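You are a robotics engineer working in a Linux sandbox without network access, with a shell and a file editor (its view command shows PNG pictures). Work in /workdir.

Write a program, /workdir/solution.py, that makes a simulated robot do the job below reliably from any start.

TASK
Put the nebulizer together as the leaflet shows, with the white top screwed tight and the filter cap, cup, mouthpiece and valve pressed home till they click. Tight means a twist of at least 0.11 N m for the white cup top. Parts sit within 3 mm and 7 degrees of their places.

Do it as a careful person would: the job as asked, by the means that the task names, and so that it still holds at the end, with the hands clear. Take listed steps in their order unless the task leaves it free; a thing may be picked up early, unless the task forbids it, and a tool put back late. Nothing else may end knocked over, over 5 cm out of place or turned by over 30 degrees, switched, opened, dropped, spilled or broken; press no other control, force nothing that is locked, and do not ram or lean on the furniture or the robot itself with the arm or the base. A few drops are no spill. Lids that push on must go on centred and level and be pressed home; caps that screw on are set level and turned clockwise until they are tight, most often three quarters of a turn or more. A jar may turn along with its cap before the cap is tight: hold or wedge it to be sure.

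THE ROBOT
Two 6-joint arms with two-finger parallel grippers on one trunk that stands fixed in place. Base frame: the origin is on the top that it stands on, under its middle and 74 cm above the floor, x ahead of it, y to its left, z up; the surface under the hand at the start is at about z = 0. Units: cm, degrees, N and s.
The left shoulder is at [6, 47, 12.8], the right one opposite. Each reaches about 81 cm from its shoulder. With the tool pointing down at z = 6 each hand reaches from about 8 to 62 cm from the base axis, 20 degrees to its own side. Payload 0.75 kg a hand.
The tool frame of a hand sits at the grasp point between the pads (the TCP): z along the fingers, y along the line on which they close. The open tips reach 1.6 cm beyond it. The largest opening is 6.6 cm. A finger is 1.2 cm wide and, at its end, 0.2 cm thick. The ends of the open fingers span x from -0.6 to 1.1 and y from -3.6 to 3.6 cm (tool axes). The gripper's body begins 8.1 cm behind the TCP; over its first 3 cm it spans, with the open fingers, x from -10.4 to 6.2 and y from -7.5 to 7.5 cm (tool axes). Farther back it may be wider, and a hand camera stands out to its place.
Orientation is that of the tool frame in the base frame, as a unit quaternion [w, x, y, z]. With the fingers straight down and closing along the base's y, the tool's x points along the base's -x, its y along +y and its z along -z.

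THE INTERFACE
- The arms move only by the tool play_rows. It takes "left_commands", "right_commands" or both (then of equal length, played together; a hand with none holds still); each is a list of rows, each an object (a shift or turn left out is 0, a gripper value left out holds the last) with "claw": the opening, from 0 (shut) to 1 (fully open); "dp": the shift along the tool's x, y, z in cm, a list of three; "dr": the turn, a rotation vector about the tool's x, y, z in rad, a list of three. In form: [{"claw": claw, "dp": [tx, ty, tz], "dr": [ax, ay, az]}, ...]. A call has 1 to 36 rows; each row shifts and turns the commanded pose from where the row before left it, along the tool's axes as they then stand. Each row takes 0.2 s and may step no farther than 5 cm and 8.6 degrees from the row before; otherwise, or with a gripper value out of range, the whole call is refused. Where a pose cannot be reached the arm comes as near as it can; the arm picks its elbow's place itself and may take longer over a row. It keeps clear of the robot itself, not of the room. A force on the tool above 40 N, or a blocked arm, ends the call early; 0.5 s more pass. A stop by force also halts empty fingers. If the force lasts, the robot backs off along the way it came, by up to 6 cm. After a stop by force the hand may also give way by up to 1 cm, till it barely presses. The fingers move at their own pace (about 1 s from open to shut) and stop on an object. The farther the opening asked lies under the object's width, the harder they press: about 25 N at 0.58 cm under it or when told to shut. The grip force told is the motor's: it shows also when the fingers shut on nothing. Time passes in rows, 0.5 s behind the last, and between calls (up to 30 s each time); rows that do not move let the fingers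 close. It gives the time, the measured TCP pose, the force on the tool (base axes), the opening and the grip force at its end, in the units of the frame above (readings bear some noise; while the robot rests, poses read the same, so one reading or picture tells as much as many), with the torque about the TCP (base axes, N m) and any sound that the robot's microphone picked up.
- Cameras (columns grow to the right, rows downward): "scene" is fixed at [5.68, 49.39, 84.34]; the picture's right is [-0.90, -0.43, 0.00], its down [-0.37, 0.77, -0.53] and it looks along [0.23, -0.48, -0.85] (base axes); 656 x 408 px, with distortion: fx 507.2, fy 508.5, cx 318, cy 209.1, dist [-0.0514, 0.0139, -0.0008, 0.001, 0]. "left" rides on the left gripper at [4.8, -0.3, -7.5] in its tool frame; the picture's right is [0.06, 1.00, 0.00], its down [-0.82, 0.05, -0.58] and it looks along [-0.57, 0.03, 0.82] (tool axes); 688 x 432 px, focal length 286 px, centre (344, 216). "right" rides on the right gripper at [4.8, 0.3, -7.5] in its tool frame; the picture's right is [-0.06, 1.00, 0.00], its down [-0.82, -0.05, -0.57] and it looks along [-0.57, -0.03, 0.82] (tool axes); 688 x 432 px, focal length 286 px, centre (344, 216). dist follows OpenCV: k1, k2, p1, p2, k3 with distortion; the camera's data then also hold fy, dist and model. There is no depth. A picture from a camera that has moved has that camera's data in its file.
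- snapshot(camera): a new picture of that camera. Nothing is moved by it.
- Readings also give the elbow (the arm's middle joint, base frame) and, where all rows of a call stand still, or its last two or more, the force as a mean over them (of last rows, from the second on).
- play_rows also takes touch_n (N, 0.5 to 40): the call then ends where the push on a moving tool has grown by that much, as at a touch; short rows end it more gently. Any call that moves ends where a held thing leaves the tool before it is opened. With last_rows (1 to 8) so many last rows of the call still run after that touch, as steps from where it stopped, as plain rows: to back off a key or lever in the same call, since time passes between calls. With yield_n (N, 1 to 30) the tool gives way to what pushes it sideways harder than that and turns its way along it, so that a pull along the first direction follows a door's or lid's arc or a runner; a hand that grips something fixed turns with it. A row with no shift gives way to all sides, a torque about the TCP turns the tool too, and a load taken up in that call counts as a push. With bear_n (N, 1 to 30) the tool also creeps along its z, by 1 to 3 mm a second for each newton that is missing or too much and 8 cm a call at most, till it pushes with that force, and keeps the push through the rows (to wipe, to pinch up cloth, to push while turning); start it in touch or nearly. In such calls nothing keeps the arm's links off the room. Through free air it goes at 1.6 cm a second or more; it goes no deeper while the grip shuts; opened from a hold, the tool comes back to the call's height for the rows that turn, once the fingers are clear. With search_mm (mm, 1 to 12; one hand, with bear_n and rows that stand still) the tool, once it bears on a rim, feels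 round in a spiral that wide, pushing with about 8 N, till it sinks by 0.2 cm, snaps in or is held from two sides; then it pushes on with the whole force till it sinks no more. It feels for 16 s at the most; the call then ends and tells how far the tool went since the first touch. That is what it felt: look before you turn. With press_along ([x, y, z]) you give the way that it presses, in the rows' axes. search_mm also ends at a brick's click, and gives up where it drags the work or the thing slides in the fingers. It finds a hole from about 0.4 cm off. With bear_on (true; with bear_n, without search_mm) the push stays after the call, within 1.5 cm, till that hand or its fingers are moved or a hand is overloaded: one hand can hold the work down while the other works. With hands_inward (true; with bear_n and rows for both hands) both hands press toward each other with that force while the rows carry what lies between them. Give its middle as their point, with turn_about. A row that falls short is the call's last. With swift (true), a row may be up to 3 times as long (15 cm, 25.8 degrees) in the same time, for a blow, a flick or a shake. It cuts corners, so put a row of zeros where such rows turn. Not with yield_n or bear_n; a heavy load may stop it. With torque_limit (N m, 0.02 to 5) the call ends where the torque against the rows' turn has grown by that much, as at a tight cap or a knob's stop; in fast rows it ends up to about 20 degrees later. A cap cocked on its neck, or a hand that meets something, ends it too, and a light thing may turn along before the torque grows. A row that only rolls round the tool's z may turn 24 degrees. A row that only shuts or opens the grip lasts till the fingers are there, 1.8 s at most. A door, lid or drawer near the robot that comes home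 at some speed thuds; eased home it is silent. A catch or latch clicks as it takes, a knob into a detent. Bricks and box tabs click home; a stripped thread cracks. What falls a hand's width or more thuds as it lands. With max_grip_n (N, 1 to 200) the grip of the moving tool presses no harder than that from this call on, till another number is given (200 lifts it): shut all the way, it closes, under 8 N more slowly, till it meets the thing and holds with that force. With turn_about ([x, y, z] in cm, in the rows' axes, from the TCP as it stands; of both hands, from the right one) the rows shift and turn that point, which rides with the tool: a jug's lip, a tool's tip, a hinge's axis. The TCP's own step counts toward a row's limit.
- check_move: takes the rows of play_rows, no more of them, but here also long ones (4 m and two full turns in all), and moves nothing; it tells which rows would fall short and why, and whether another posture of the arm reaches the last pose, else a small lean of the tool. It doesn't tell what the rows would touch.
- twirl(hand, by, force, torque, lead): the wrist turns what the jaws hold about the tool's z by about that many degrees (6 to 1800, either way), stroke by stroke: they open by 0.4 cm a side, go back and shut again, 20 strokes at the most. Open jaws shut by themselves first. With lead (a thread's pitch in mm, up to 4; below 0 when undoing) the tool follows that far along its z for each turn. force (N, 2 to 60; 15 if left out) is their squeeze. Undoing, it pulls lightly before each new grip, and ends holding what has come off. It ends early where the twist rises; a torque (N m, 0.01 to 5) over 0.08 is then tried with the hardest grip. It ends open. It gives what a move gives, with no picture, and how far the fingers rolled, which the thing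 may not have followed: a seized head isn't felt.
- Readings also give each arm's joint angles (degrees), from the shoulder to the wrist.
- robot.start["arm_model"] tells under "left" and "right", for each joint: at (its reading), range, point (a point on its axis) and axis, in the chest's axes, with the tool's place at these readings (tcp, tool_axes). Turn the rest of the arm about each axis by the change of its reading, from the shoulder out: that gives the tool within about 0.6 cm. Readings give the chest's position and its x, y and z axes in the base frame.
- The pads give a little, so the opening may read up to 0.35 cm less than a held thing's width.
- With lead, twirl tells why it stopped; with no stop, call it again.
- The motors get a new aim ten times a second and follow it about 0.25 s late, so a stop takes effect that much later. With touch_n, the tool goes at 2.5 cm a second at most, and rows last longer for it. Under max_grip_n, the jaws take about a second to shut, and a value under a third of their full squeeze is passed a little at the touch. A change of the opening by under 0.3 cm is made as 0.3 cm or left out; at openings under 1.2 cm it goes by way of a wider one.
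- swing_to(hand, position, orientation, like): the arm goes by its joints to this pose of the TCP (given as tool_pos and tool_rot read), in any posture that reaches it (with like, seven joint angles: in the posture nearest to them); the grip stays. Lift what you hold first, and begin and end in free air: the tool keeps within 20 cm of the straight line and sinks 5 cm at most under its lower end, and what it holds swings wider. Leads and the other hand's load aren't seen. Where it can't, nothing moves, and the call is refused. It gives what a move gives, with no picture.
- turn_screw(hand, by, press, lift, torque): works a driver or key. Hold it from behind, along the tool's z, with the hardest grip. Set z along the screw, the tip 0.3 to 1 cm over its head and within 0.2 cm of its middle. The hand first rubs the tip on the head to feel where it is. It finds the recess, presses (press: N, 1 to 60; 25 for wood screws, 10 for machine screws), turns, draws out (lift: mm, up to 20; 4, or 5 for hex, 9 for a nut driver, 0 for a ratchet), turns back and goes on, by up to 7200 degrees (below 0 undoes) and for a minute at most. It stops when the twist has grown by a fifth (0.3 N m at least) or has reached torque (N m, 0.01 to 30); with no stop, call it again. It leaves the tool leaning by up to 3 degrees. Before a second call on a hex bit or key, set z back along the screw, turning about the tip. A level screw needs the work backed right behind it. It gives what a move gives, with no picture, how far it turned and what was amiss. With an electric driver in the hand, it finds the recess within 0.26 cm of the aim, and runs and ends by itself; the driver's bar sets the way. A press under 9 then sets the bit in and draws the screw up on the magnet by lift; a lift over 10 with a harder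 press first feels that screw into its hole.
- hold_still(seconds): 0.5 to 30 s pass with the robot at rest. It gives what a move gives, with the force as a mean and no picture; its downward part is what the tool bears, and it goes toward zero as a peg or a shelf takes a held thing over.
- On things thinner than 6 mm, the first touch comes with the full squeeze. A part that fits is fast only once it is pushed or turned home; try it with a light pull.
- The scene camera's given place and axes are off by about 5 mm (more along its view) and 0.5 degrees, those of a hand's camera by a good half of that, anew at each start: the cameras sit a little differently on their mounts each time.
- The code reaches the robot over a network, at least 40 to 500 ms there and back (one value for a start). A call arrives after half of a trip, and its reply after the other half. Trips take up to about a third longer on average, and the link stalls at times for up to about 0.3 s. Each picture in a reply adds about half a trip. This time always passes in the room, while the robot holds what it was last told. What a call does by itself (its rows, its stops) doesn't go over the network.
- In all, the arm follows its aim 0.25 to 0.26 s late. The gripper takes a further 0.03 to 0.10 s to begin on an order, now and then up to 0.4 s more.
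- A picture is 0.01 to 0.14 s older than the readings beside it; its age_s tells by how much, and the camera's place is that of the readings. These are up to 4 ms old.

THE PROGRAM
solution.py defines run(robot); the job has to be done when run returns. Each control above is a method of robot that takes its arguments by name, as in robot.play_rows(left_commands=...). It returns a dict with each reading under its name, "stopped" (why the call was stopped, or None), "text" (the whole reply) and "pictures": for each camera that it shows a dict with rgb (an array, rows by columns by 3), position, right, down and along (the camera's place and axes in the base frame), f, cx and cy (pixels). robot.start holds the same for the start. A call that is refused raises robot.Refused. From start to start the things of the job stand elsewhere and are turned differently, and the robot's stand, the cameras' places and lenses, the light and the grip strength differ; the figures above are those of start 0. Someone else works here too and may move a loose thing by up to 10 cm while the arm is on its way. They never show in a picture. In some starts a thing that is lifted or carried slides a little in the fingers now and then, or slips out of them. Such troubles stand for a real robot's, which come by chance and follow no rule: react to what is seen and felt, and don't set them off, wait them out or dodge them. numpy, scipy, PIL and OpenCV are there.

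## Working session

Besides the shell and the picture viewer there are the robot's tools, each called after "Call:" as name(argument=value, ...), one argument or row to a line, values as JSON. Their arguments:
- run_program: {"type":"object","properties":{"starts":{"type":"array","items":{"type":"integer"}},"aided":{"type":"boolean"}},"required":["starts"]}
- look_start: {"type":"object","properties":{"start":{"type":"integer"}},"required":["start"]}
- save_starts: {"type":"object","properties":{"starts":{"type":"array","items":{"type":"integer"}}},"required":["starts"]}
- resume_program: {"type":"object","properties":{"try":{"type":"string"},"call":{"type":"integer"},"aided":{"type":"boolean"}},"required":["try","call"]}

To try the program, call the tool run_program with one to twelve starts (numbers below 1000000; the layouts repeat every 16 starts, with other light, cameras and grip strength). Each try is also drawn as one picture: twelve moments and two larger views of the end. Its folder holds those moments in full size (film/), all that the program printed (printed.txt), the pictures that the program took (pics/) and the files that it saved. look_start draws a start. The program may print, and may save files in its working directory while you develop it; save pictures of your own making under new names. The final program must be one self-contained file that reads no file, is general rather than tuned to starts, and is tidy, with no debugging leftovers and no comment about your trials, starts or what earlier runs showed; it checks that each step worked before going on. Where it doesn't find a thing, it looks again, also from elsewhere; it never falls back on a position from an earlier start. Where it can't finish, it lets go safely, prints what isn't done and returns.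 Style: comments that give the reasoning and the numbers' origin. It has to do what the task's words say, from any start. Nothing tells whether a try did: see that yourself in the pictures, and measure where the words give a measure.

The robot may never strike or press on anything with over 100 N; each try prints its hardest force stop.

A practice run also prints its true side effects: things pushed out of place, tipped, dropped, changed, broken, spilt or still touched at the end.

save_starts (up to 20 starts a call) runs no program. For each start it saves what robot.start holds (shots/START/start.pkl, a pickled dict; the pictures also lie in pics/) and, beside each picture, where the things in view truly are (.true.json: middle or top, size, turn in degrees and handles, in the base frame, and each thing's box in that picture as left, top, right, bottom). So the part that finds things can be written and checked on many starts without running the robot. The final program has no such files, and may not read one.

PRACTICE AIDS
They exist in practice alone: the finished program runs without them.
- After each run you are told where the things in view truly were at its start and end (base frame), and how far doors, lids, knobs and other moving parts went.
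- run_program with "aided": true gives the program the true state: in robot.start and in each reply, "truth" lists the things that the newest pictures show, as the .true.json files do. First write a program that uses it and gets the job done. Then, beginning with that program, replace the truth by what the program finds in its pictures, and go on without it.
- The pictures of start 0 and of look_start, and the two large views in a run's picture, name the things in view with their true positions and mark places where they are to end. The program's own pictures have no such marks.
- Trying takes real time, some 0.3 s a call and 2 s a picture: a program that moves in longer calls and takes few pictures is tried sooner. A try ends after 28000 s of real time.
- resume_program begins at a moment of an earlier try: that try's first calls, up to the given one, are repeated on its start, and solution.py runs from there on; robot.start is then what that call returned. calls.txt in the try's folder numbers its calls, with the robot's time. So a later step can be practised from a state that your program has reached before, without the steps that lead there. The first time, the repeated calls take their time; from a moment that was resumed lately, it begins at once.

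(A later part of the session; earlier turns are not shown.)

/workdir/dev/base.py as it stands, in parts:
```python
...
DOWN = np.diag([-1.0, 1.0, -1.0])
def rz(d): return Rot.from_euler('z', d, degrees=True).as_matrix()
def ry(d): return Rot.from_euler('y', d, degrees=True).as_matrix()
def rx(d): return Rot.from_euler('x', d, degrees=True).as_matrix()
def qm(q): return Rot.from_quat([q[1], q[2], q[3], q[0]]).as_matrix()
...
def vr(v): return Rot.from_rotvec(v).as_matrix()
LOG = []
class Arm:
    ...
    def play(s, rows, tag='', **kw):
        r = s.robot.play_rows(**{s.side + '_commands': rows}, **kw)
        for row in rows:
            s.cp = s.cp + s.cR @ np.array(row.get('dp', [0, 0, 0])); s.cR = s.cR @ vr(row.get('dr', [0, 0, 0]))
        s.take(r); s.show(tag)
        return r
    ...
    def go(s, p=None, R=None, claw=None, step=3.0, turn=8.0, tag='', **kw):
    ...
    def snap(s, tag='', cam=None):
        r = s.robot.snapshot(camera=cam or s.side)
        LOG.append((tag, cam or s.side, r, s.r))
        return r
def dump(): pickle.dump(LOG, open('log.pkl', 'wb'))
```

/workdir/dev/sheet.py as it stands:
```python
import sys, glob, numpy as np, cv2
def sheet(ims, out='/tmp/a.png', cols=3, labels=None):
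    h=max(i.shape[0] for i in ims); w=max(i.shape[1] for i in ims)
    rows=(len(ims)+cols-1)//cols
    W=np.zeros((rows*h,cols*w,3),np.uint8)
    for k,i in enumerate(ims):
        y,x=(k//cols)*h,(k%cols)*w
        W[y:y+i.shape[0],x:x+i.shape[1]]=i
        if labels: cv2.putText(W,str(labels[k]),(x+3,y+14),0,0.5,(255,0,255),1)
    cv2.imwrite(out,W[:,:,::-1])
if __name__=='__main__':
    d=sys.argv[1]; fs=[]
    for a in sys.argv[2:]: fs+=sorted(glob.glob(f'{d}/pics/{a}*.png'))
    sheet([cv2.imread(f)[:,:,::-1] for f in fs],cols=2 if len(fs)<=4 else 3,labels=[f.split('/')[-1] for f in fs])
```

View /tmp/a.png

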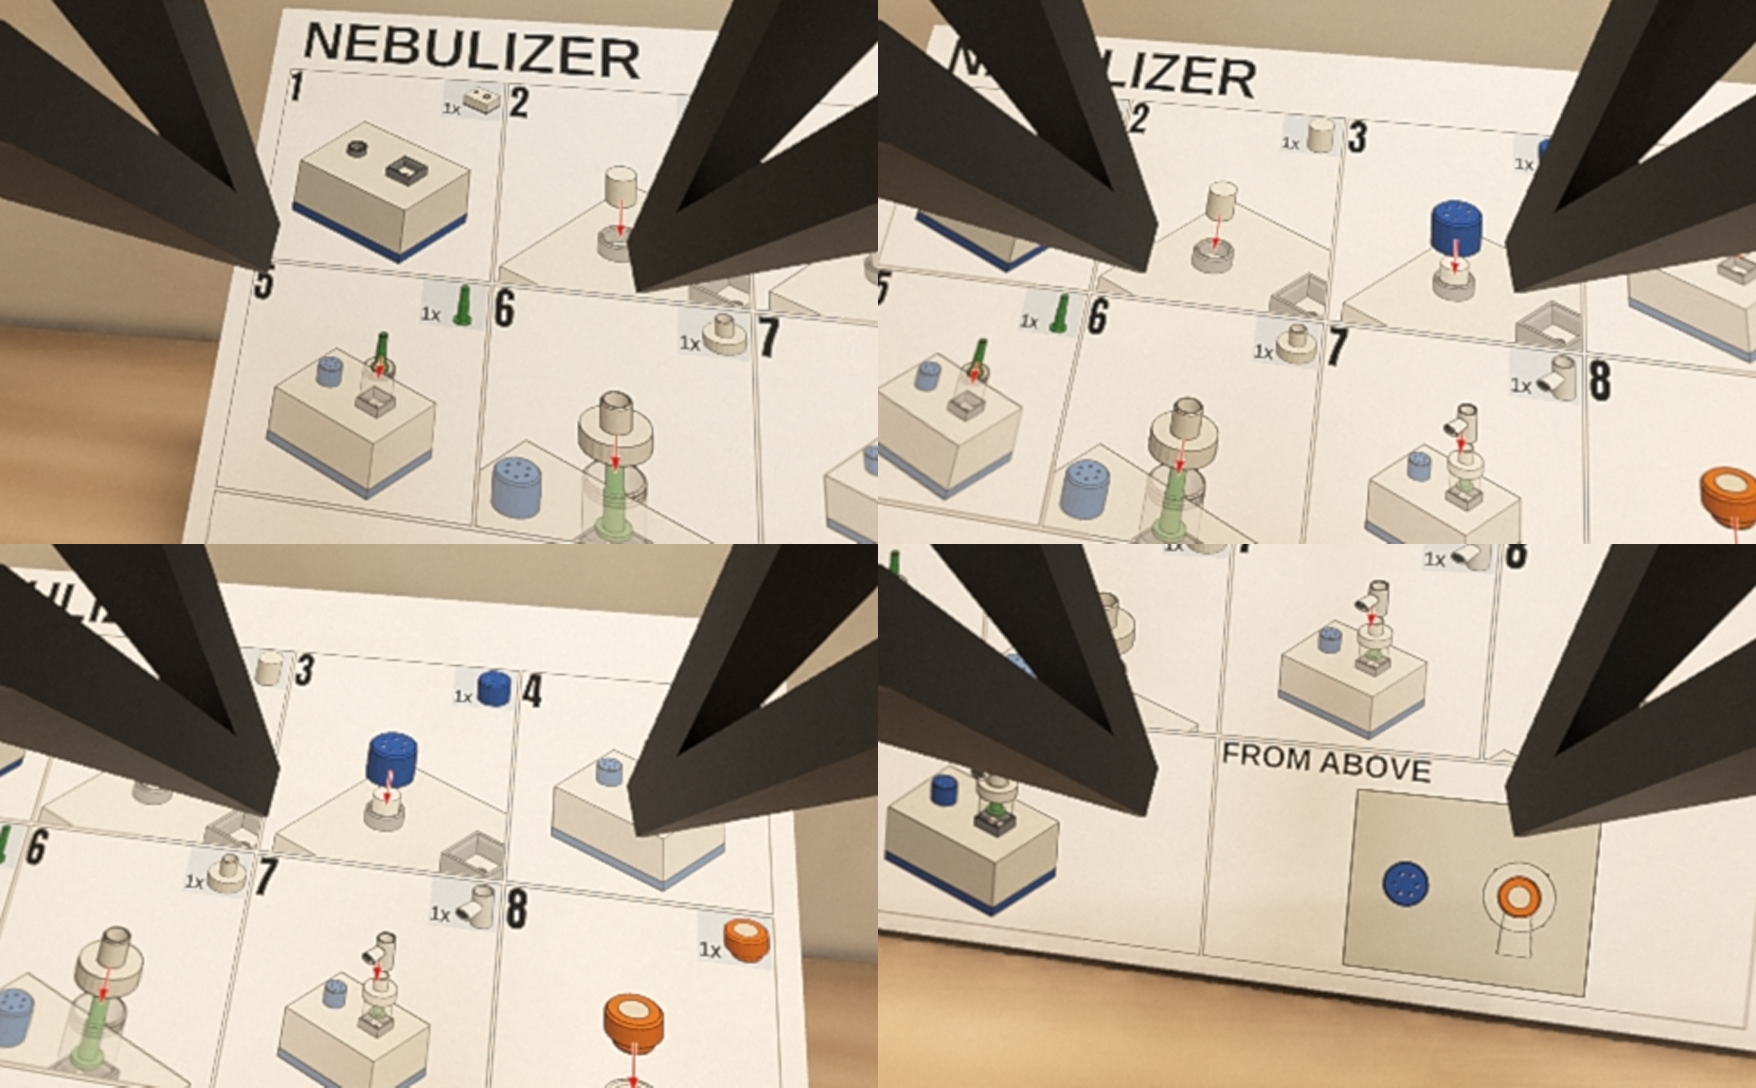

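View /tmp/b.png

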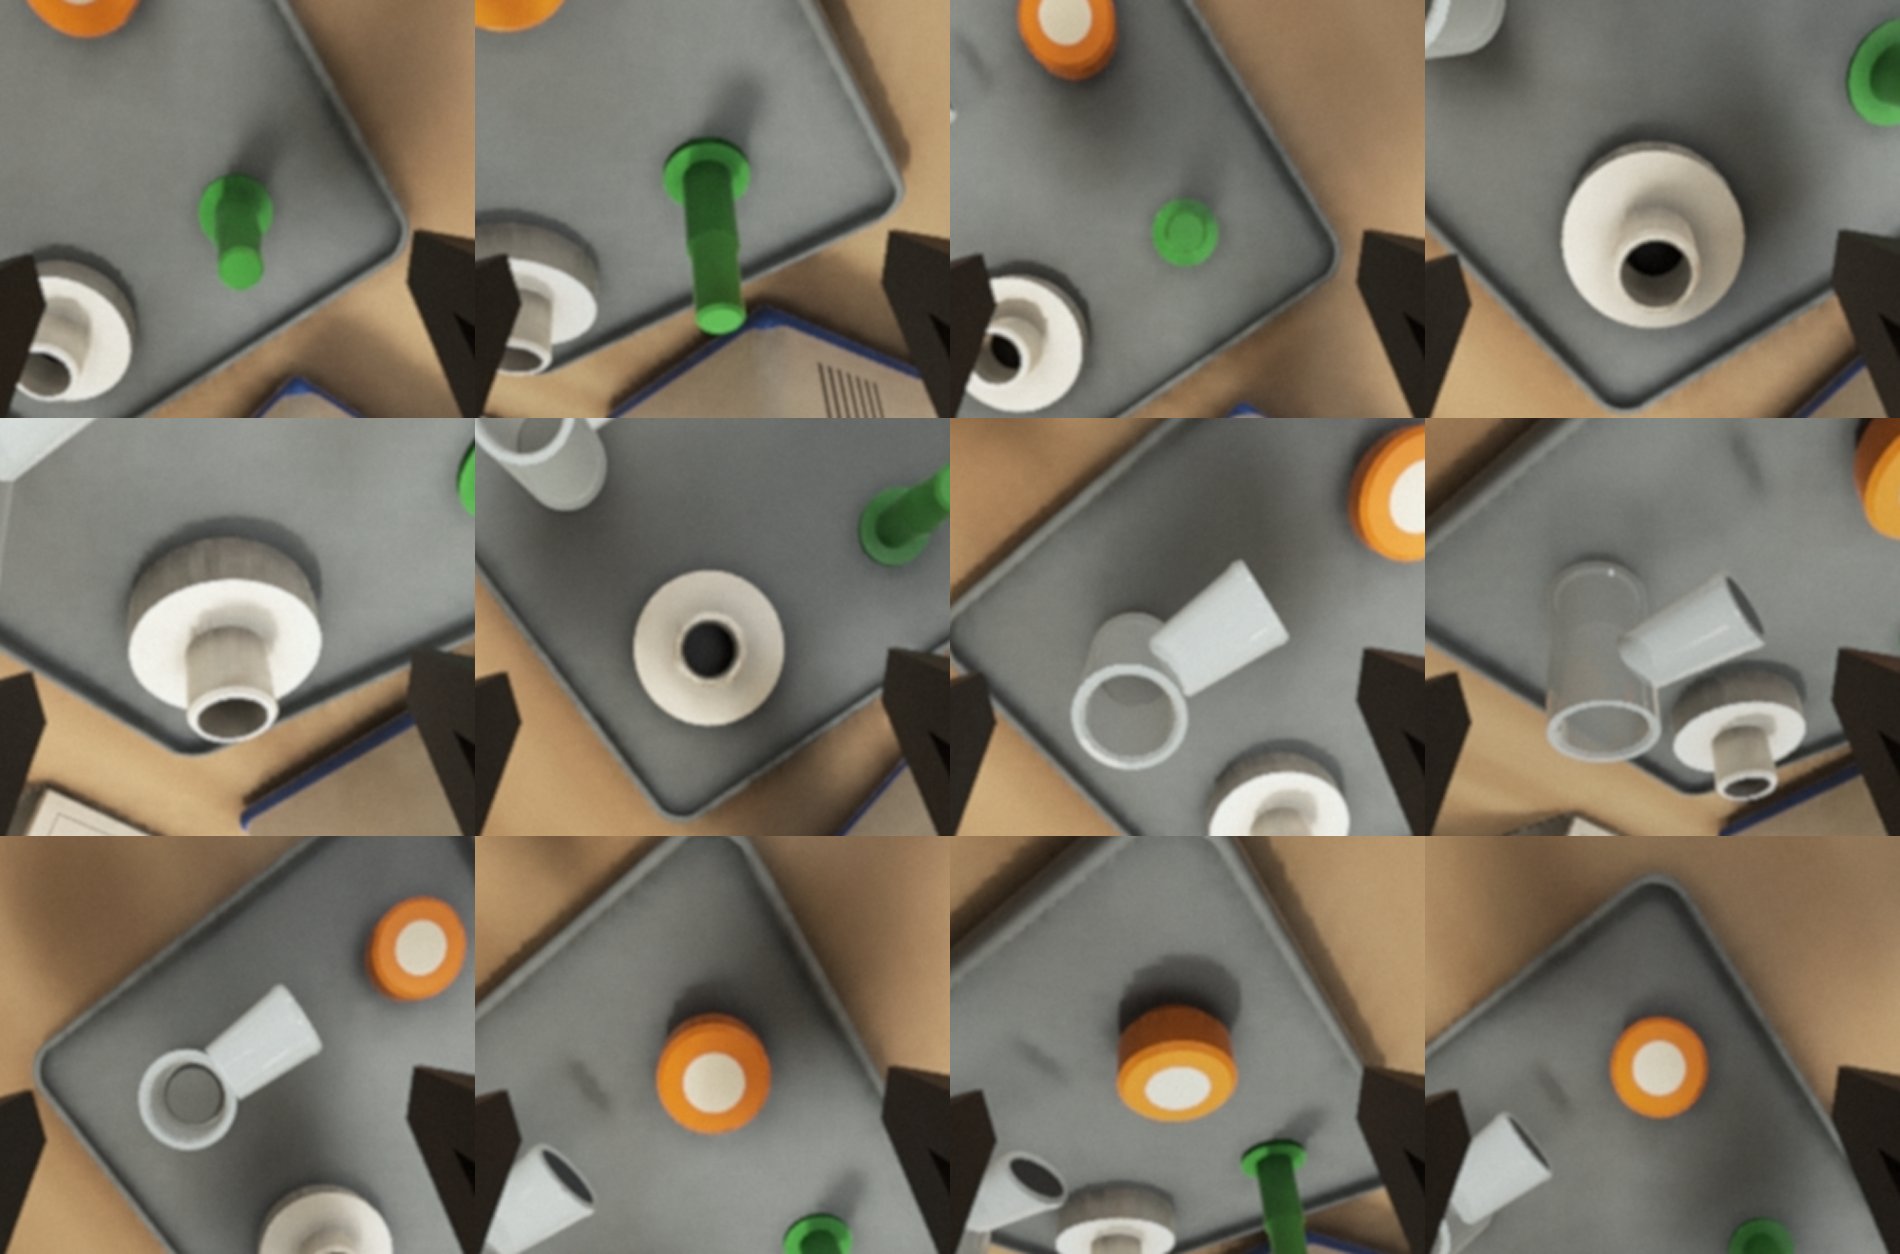

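```bash
cd /workdir && python3 -c "
import sys; sys.path.insert(0,'dev')
from sheet import *
import pickle
L=pickle.load(open('runs/003_start3/log.pkl','rb'))
ims=[l[2]['pictures'][l[1]]['rgb'] for l in L]
sheet([cv2.resize(ims[k][20:330,130:470],None,fx=1.8,fy=1.8,interpolation=cv2.INTER_CUBIC) for k in (6,9,10,12,13,15,16,17,18)],'/tmp/b.png',cols=3)
"
```

```text
(no output)
```

View /tmp/b.png

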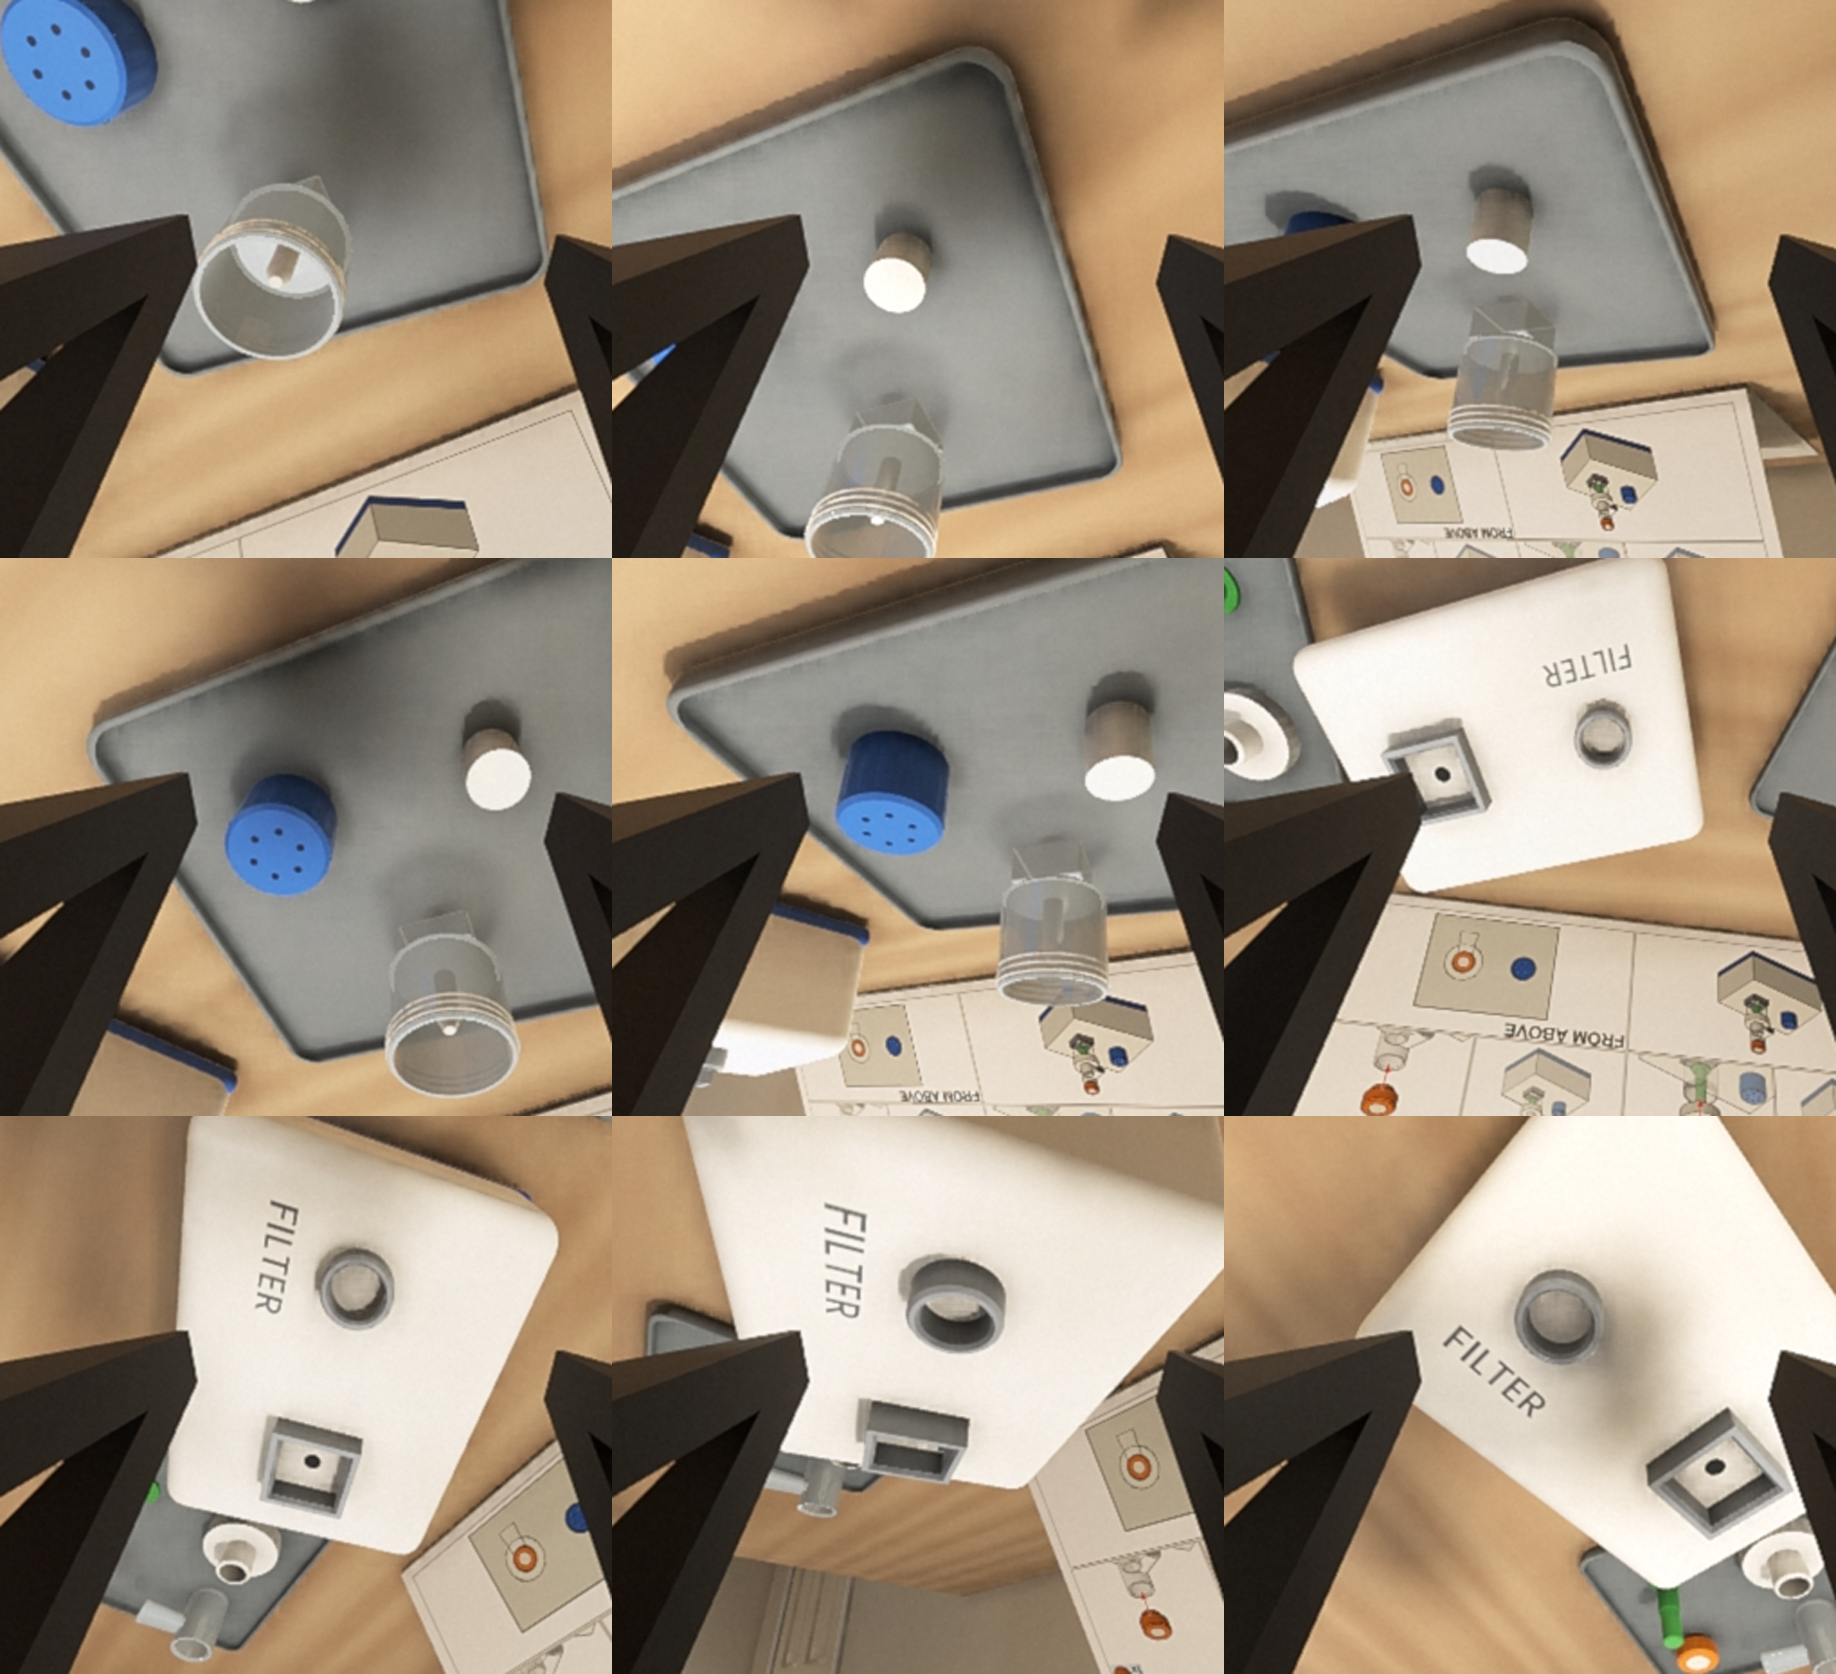

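```bash
cd /workdir && cat > dev/o1.py <<'EOF'
import sys; sys.path.insert(0,'dev')
from sheet import *
from base import *
L=pickle.load(open('runs/003_start3/log.pkl','rb'))
def proj(p,P):
    d=P-p['position']; z=d@p['along']
    return np.stack([p['cx']+p['f']*(d@p['right'])/z,p['cy']+p['f']*(d@p['down'])/z],-1),z
ims=[]
for k in (0,9,15,16,22,28):
    l=L[k]; p=l[2]['pictures'][l[1]]; im=p['rgb'].copy()
    for t in l[2]['truth']:
        if 'size' not in t or 'leaf' in t['name']: continue
        s=np.array(t['size'])/2; z={'nebulizer compressor':7.8,'gray peg tray':1.1}.get(t['name'],t['foot_top_z'][1])
        c=np.array([[1,1],[1,-1],[-1,-1],[-1,1],[1,1]])*s[:2]
        P=np.concatenate([np.linspace(c[i],c[i+1],40) for i in range(4)])
        P=np.c_[P,np.full(len(P),z)]@rz(t['yaw']).T+[*t['centre'][:2],0]
        uv,z=proj(p,P)
        for u in uv[z>1]: cv2.circle(im,(int(u[0]),int(u[1])),1,(255,0,0),-1)
    ims.append(im)
    r=l[3]; Rt=qm(r[l[1]+'_tool_rot']); print(Rt.T@(p['position']-r[l[1]+'_tool_pos']), np.round(Rt.T@np.array([p['right'],p['down'],p['along']]).T,4).T.tolist())
sheet(ims)
print(L[9][2]['pictures']['left'].keys(), L[9][3]['left_tool_rot'], L[9][3].keys())
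EOF
python3 dev/o1.py
```

```text
[ 4.79 -0.25 -7.47] [[0.0604, 0.9982, -0.0018], [-0.8158, 0.0482, -0.5763], [-0.5751, 0.0363, 0.8172]]
[ 4.9  -0.27 -7.43] [[0.0625, 0.9981, -0.0005], [-0.8159, 0.0507, -0.5762], [-0.575, 0.0363, 0.8174]]
[ 4.74 -0.34 -7.48] [[0.0605, 0.9982, -0.0011], [-0.8159, 0.0487, -0.5762], [-0.575, 0.0358, 0.8173]]
[ 4.76 -0.28 -7.48] [[0.0595, 0.9983, -0.0024], [-0.818, 0.0474, -0.5733], [-0.5722, 0.0361, 0.8194]]
[ 4.74  0.23 -7.67] [[-0.0592, 0.9982, 0.0021], [-0.818, -0.0473, -0.5732], [-0.5721, -0.0357, 0.8194]]
[ 4.76  0.18 -7.58] [[-0.0587, 0.9983, 0.0003], [-0.8184, -0.048, -0.5726], [-0.5717, -0.034, 0.8199]]
dict_keys(['position', 'right', 'down', 'along', 'f', 'cx', 'cy', 'age_s', 'rgb']) [-0.006, 0.344, 0.939, -0.004] dict_keys(['stopped', 'text', 'clock', 'left_tool_pos', 'left_tool_rot', 'left_force', 'left_torque', 'left_width', 'left_gripper_force', 'left_joint angles', 'left_elbow', 'right_tool_pos', 'right_tool_rot', 'right_force', 'right_torque', 'right_width', 'right_gripper_force', 'right_joint angles', 'right_elbow', "left joints allow a turn about the tool's z of", 'chest position', 'chest axes', 'truth', 'pictures'])
```

View /tmp/a.png

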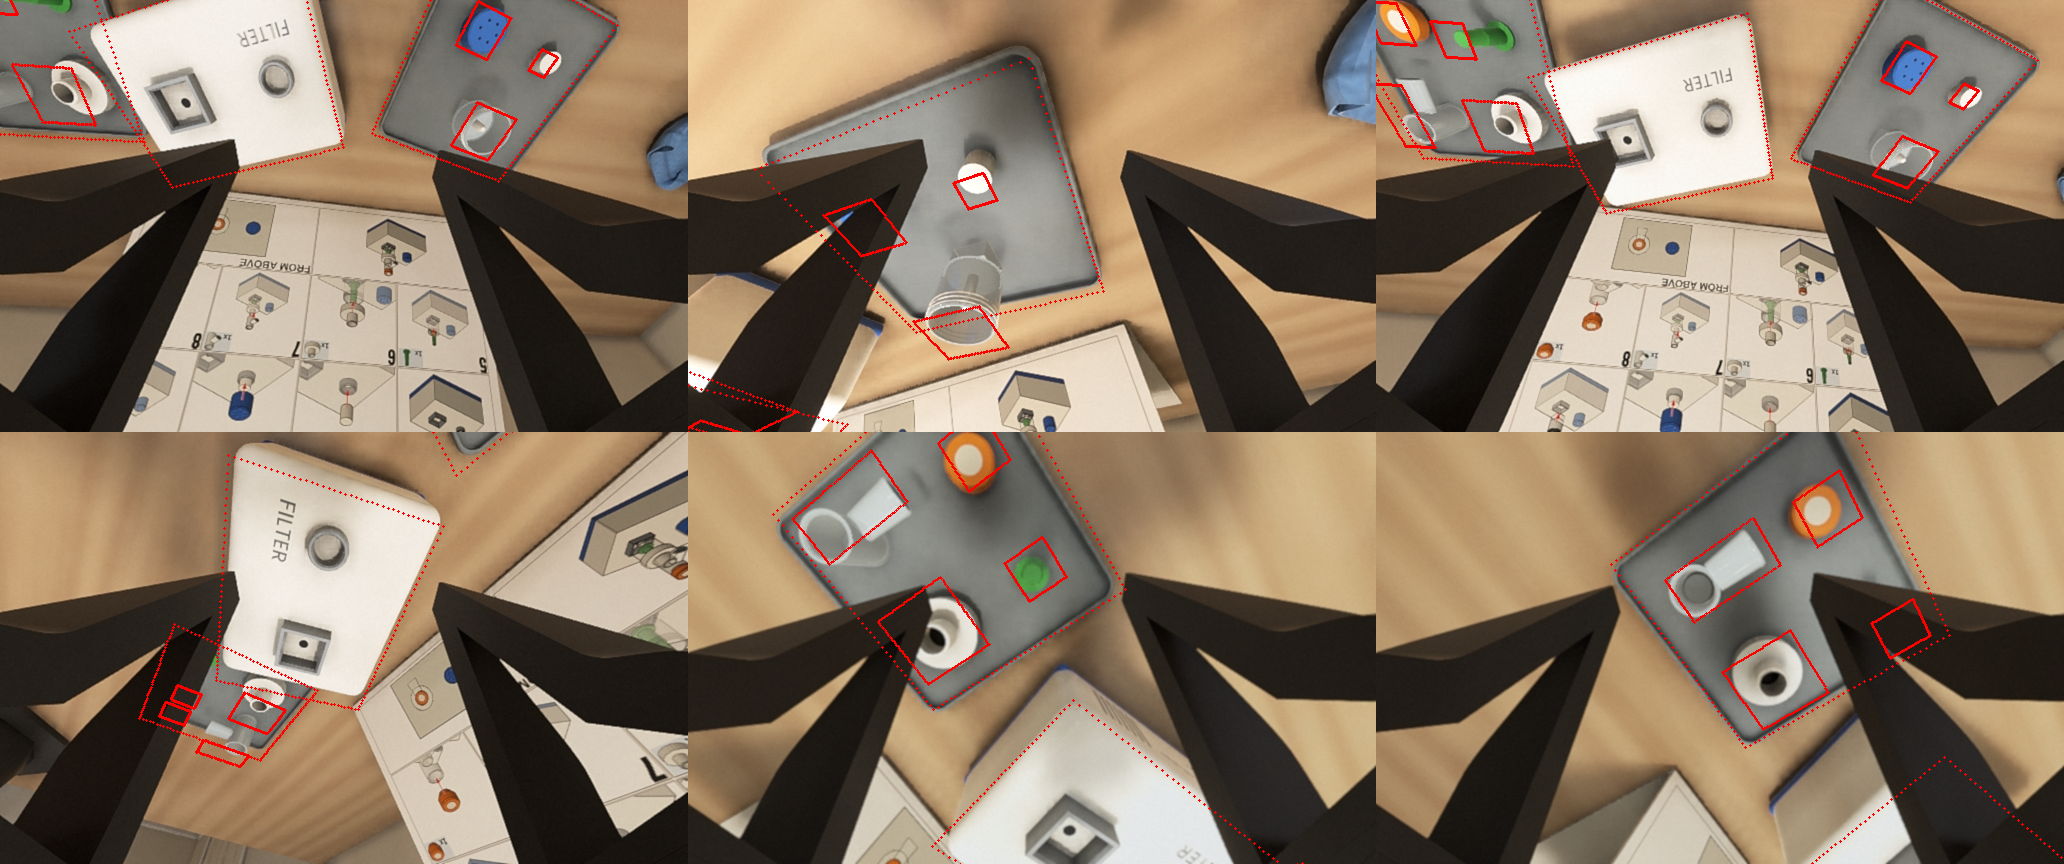

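```bash
cd /workdir && cat >> dev/base.py <<'EOF'
UP, OFF, FORE, HAND = 30.585, 11.227, 30.0, 20.0
def fk(side, q):
    s = -1 if side == 'left' else 1
    sh = np.array([6, -47.0 * s, 12.8]); R1 = rz(s * q[0])
    el = sh + R1 @ ry(q[1] + OFF) @ [0, 0, UP]
    R3 = R1 @ ry(q[1] + q[2] - 90); w = el + R3[:, 0] * FORE
    R4 = R3 @ rx(s * q[3]); R = R4 @ ry(q[4]) @ rx(s * q[5]) @ ry(90); p = w + R[:, 2] * HAND
    ax = np.array([[0, 0, s], R1[:, 1], R1[:, 1], s * R3[:, 0], R4[:, 1], s * R[:, 2]])
    J = np.c_[np.cross(ax, p - np.array([sh, sh, el, w, w, w])), ax].T
    return p, R, J
def ik(side, p, R):
    s = -1 if side == 'left' else 1
    w = p - R[:, 2] * HAND - [6, -47.0 * s, 12.8]; d = np.linalg.norm(w)
    if d > UP + FORE - 0.3: return None
    az = np.degrees(np.arctan2(w[1], w[0])); lean = np.degrees(np.arctan2(np.hypot(w[0], w[1]), w[2]))
    a = np.degrees(np.arccos((UP**2 + d * d - FORE**2) / (2 * UP * d))); b = np.degrees(np.arccos((FORE**2 + d * d - UP**2) / (2 * FORE * d)))
    q2 = lean - a - OFF; q3 = lean + b - q2
    e = Rot.from_matrix((rz(az) @ ry(q2 + q3 - 90)).T @ R @ ry(-90)).as_euler('XYX', degrees=True)
    return np.array([s * az, q2, q3, s * e[0], e[1], s * e[2]])
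class Rec:
    def __init__(s, robot):
        s.robot = robot; s.start = robot.start; s.Refused = robot.Refused; LOG.append(('start', {}, robot.start, '')); s.tag = ''
    def __getattr__(s, n):
        def f(**kw):
            r = getattr(s.robot, n)(**kw); LOG.append((n, kw, r, s.tag)); return r
        return f
EOF
sed -i 's/^        LOG.append((tag, cam or s.side, r, s.r))$//' dev/base.py
cat > dev/e2.py <<'EOF'
def run(robot):
    try: main(Rec(robot))
    finally: dump()
def main(robot):
    T = {t['name']: t for t in robot.start['truth']}
    Arm.show = lambda s, tag='': print(tag, s.r['stopped'], s.r['text']) if ('reach' in s.r['text'] or s.r['stopped']) else None
    L, R = Arm(robot, 'left'), Arm(robot, 'right')
    def ok(A, p, Rt):
        q = ik(A.side, np.array(p, float), Rt)
        return q is not None and q[4] < 122 and abs(q[5]) < 170
    def park(A):
        s = 1 if A.side == 'left' else -1
        A.go(A.cp + [0, 0, 0], rz(-s * 45) @ ry(-15) @ DOWN) if ok(A, A.cp, rz(-s * 45) @ ry(-15) @ DOWN) else None
        A.go([26, 33 * s, 25], rz(-s * 35) @ DOWN)
    def look(A, p, yaw, pitch, tag):
        s = 1 if A.side == 'left' else -1
        az = np.degrees(np.arctan2(p[1] - 47 * s, p[0] - 6))
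        Rt = rz(az + yaw) @ ry(-pitch) @ DOWN
        if not ok(A, p, Rt): print('skip', tag, p, yaw, pitch); return False
        robot.tag = tag; A.go(p, Rt); A.play([{}] * 2); A.snap(); return True
    def jog(A, j, d):
        q = ik(A.side, A.cp, A.cR); q[j] += d; p, Rt, _ = fk(A.side, q); A.go(p, Rt)
    park(R); park(L)
    for A, tray in ((L, 'small gray tray'), (R, 'gray peg tray')):
        s = 1 if A.side == 'left' else -1
        robot.tag = 'survey'
        for p, yaw, pitch in (([24, 24 * s, 25], 0, -10), ([26, 14 * s, 27], 0, -10)):
            look(A, p, yaw, pitch, 'survey')
        c = np.array(T[tray]['centre']); c[2] = 13
        for yaw in (0, 45, 90, 135, 45, -45, -90, -135, -45): look(A, c, yaw, 0, 'roll')
        c[2] = 9
        for yaw, pitch in ((0, 0), (0, 20), (0, 35), (40, 25), (-40, 25)): look(A, c, yaw, pitch, 'tray')
        look(A, c + [0, 0, 8], 0, 20, 'tray')
        c = np.array(T['nebulizer compressor']['centre']); c[2] = 15
        c[:2] += np.array([-2, 3 * s])
        for yaw, pitch in ((0, 30), (0, 15), (0, 0), (40, 30), (-40, 30), (0, 42), (0, 28)): look(A, c, yaw, pitch, 'comp')
        robot.tag = 'finger'
        for claw in (0.75, 0.5, 0.25, 0, 1):
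            A.play([{'claw': claw}] + [{}] * 3); A.snap()
        for j in range(6):
            robot.tag = 'jog%d' % j
            for d in (-2.5, 2.5):
                for k in range(5): jog(A, j, d / 5)
                A.play([{}] * 2); A.snap()
        robot.tag = ''; park(A)
EOF
cat dev/base.py dev/e2.py > solution.py
```

```text
(no output)
```

Call:
run_program(
  starts=[3,4,8,11],
  aided=true,
)

```text
start 3: the program ran to its end; ended at 355 s after 340 calls; force stops 0; side effects: none; picture: runs/004_start3/film.png
truly, at the start (base frame, cm): nebulizer compressor middle [34.4, 2.5, 4.6], turned -73.0 degrees; air filter middle [31.0, 30.8, 1.4], turned -107.0 degrees; green baffle middle [28.8, -14.0, 2.9], turned -90.0 degrees; blue filter cap middle [28.9, 24.1, 1.6], turned -107.0 degrees; nebulizer cup middle [36.6, 25.4, 3.3], turned -107.0 degrees; white cup top middle [36.3, -14.3, 2.1], turned -90.0 degrees; clear mouthpiece middle [35.4, -22.0, 2.7], turned -90.0 degrees; orange valve middle [28.2, -21.5, 1.3], turned -90.0 degrees; gray peg tray middle [32.9, -18.0, 1.0], turned -90.0 degrees; small gray tray middle [33.3, 26.4, 0.6], turned -107.0 degrees; nebulizer leaflet middle [58.4, 9.2, 13.3], turned -94.0 degrees
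truly, at the end (base frame, cm): nebulizer compressor middle [34.4, 2.5, 4.6], turned -73.0 degrees; air filter middle [31.0, 30.8, 1.4], turned -107.0 degrees; green baffle middle [28.8, -14.0, 2.9], turned -90.0 degrees; blue filter cap middle [28.9, 24.1, 1.6], turned -107.0 degrees; nebulizer cup middle [36.6, 25.4, 3.3], turned -107.0 degrees; white cup top middle [36.3, -14.3, 2.1], turned -90.0 degrees; clear mouthpiece middle [35.4, -22.0, 2.7], turned -90.0 degrees; orange valve middle [28.2, -21.5, 1.3], turned -90.0 degrees; small gray tray middle [33.3, 26.4, 0.6], turned -107.0 degrees; gray peg tray middle [32.9, -18.0, 1.0], turned -90.0 degrees; blue pajama top middle [33.7, 56.9, 3.0], its own corners (two of the hem, then the upper outer ends) [[36.2, 57.9, 1.2], [33.9, 58.7, 0.1], [27.5, 65.5, 0.1], [36.7, 47.0, 1.6]], the middle of its top edge [28.6, 54.9, 0.2], 22% lying open; nebulizer leaflet middle [58.4, 9.2, 13.3], turned -94.0 degrees

start 4: the program ran to its end; ended at 315 s after 340 calls; force stops 0; side effects: none; picture: runs/004_start4/film.png
truly, at the start (base frame, cm): nebulizer compressor middle [22.8, 1.3, 4.6], turned 152.0 degrees; air filter middle [25.9, 31.0, 1.4], turned -124.0 degrees; green baffle middle [23.4, -19.2, 2.9], turned -77.0 degrees; blue filter cap middle [21.9, 25.3, 1.6], turned -124.0 degrees; nebulizer cup middle [29.7, 24.2, 3.3], turned -124.0 degrees; white cup top middle [30.8, -17.8, 2.1], turned -77.0 degrees; clear mouthpiece middle [31.6, -25.5, 2.7], turned -77.0 degrees; orange valve middle [24.4, -26.7, 1.3], turned -77.0 degrees; gray peg tray middle [28.2, -22.2, 1.0], turned -77.0 degrees; nebulizer leaflet middle [53.9, -0.5, 13.3], turned -94.0 degrees; small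 gray tray middle [26.8, 26.2, 0.6], turned -124.0 degrees
truly, at the end (base frame, cm): nebulizer compressor middle [22.8, 1.3, 4.6], turned 152.0 degrees; air filter middle [25.9, 31.0, 1.4], turned -124.0 degrees; green baffle middle [23.4, -19.2, 2.9], turned -77.0 degrees; blue filter cap middle [21.9, 25.3, 1.6], turned -124.0 degrees; nebulizer cup middle [26.9, 23.1, 3.3], turned -124.0 degrees; white cup top middle [30.8, -17.8, 2.1], turned -77.0 degrees; clear mouthpiece middle [31.6, -25.5, 2.7], turned -77.0 degrees; orange valve middle [24.4, -26.7, 1.3], turned -77.0 degrees; small gray tray middle [26.8, 26.2, 0.6], turned -124.0 degrees; gray peg tray middle [28.2, -22.2, 1.0], turned -77.0 degrees; blue pajama top middle [28.7, 56.9, 3.0], its own corners (two of the hem, then the upper outer ends) [[31.2, 57.9, 1.2], [28.9, 58.7, 0.1], [22.5, 65.5, 0.1], [31.7, 47.0, 1.6]], the middle of its top edge [23.6, 54.9, 0.2], 22% lying open

start 8: the program ran to its end; ended at 374 s after 337 calls; force stops 0; side effects: none; picture: runs/004_start8/film.png
truly, at the start (base frame, cm): nebulizer compressor middle [39.6, 2.4, 4.6], turned -173.0 degrees; air filter middle [28.4, 29.3, 1.4], turned -73.0 degrees; green baffle middle [27.9, -13.7, 2.9], turned -80.0 degrees; blue filter cap middle [30.4, 22.6, 1.6], turned -73.0 degrees; nebulizer cup middle [36.1, 28.0, 3.3], turned -73.0 degrees; white cup top middle [35.3, -12.6, 2.1], turned -80.0 degrees; clear mouthpiece middle [35.8, -20.3, 2.7], turned -80.0 degrees; orange valve middle [28.5, -21.2, 1.3], turned -80.0 degrees; gray peg tray middle [32.5, -16.9, 1.0], turned -80.0 degrees; small gray tray middle [32.8, 26.9, 0.6], turned -73.0 degrees; nebulizer leaflet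 middle [62.2, 4.3, 13.3], turned -87.0 degrees
truly, at the end (base frame, cm): nebulizer compressor middle [39.6, 2.4, 4.6], turned -173.0 degrees; air filter middle [28.4, 29.3, 1.4], turned -73.0 degrees; green baffle middle [27.9, -13.7, 2.9], turned -80.0 degrees; blue filter cap middle [30.4, 22.6, 1.6], turned -73.0 degrees; nebulizer cup middle [36.1, 28.0, 3.3], turned -73.0 degrees; white cup top middle [35.3, -12.6, 2.1], turned -80.0 degrees; clear mouthpiece middle [35.8, -20.3, 2.7], turned -80.0 degrees; orange valve middle [28.5, -21.2, 1.3], turned -80.0 degrees; small gray tray middle [32.8, 26.9, 0.6], turned -73.0 degrees; gray peg tray middle [32.5, -16.9, 1.0], turned -80.0 degrees; blue pajama top middle [33.7, 56.9, 3.0], its own corners (two of the hem, then the upper outer ends) [[36.2, 57.9, 1.2], [33.9, 58.7, 0.1], [27.5, 65.5, 0.1], [36.7, 47.0, 1.6]], the middle of its top edge [28.6, 54.9, 0.2], 22% lying open
skip comp [37.6 -0.6 15. ] 0 0

start 11: the program ran to its end; ended at 335 s after 340 calls; force stops 0; side effects: none; picture: runs/004_start11/film.png
truly, at the start (base frame, cm): nebulizer compressor middle [27.5, 3.4, 4.6], turned -18.0 degrees; air filter middle [23.4, 32.2, 1.4], turned -101.0 degrees; green baffle middle [22.0, -18.3, 2.9], turned -82.0 degrees; blue filter cap middle [22.1, 25.3, 1.6], turned -101.0 degrees; nebulizer cup middle [29.6, 27.4, 3.3], turned -101.0 degrees; white cup top middle [29.5, -17.5, 2.1], turned -82.0 degrees; clear mouthpiece middle [29.6, -25.3, 2.7], turned -82.0 degrees; orange valve middle [22.4, -25.8, 1.3], turned -82.0 degrees; gray peg tray middle [26.5, -21.7, 1.0], turned -82.0 degrees; nebulizer leaflet middle [53.2, -3.7, 13.3], turned -89.0 degrees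; small gray tray middle [26.2, 28.1, 0.6], turned -101.0 degrees
truly, at the end (base frame, cm): nebulizer compressor middle [27.5, 3.4, 4.6], turned -18.0 degrees; air filter middle [23.4, 32.2, 1.4], turned -101.0 degrees; green baffle middle [22.0, -18.3, 2.9], turned -82.0 degrees; blue filter cap middle [22.1, 25.3, 1.6], turned -101.0 degrees; nebulizer cup middle [29.6, 27.4, 3.3], turned -101.0 degrees; white cup top middle [29.5, -17.5, 2.1], turned -82.0 degrees; clear mouthpiece middle [29.6, -25.3, 2.7], turned -82.0 degrees; orange valve middle [22.4, -25.8, 1.3], turned -82.0 degrees; small gray tray middle [26.2, 28.1, 0.6], turned -101.0 degrees; gray peg tray middle [26.5, -21.7, 1.0], turned -82.0 degrees; blue pajama top middle [28.7, 56.9, 3.0], its own corners (two of the hem, then the upper outer ends) [[31.2, 57.9, 1.2], [28.9, 58.7, 0.1], [22.5, 65.5, 0.1], [31.7, 47.0, 1.6]], the middle of its top edge [23.7, 54.9, 0.2], 22% lying open; nebulizer leaflet middle [53.2, -3.7, 13.3], turned -89.0 degrees
```

```bash
cd /workdir && cat > dev/a2.py <<'EOF'
import sys; sys.path.insert(0,'dev')
from base import *
import matplotlib; matplotlib.use('Agg'); import matplotlib.pyplot as plt
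fig,ax=plt.subplots(4,6,figsize=(20,12))
for si,(st,side) in enumerate(((3,'left'),(8,'right'))):
    L=pickle.load(open(f'runs/004_start{st}/log.pkl','rb'))
    r=L[0][2]; cp=np.array(r[side+'_tool_pos']); cR=qm(r[side+'_tool_rot'])
    D=[];fe=[]
    for n,kw,r,tag in L:
        if n=='play_rows' and side+'_commands' in kw:
            for row in kw[side+'_commands']:
                cp=cp+cR@np.array(row.get('dp',[0,0,0])); cR=cR@vr(row.get('dr',[0,0,0]))
            qr=np.delete(r[side+'_joint angles'],2); p,R,J=fk(side,qr)
            q=ik(side,np.array(r[side+'_tool_pos']),qm(r[side+'_tool_rot'])); qc=ik(side,cp,cR)
            if q is None: continue
            fe.append(np.r_[p-r[side+'_tool_pos'],q-qr])
            J=J.copy(); J[:3]/=100
            tau=J.T@np.r_[r[side+'_force'],r[side+'_torque']]
            D.append(np.r_[qc,q,tau])
    D=np.array(D); print(np.mean(fe,0),np.std(fe,0))
    for j in range(6):
        e=D[:,j]-D[:,6+j]
        ax[2*si,j].plot(e,D[:,12+j],'.'); ax[2*si,j].set_title(f'j{j+1} tau vs qc-q')
        ax[2*si+1,j].plot(np.clip(np.diff(D[:,6+j]),-1,1),D[1:,12+j],'.'); ax[2*si+1,j].set_title('tau vs dq')
        print(st,side,j,np.polyfit(e,D[:,12+j],1))
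plt.tight_layout(); plt.savefig('/tmp/a.png',dpi=80)
EOF
python3 dev/a2.py
```

```text
Traceback (most recent call last):
  File "/workdir/dev/a2.py", line 3, in <module>
    import matplotlib; matplotlib.use('Agg'); import matplotlib.pyplot as plt
    ^^^^^^^^^^^^^^^^^
ModuleNotFoundError: No module named 'matplotlib'
```

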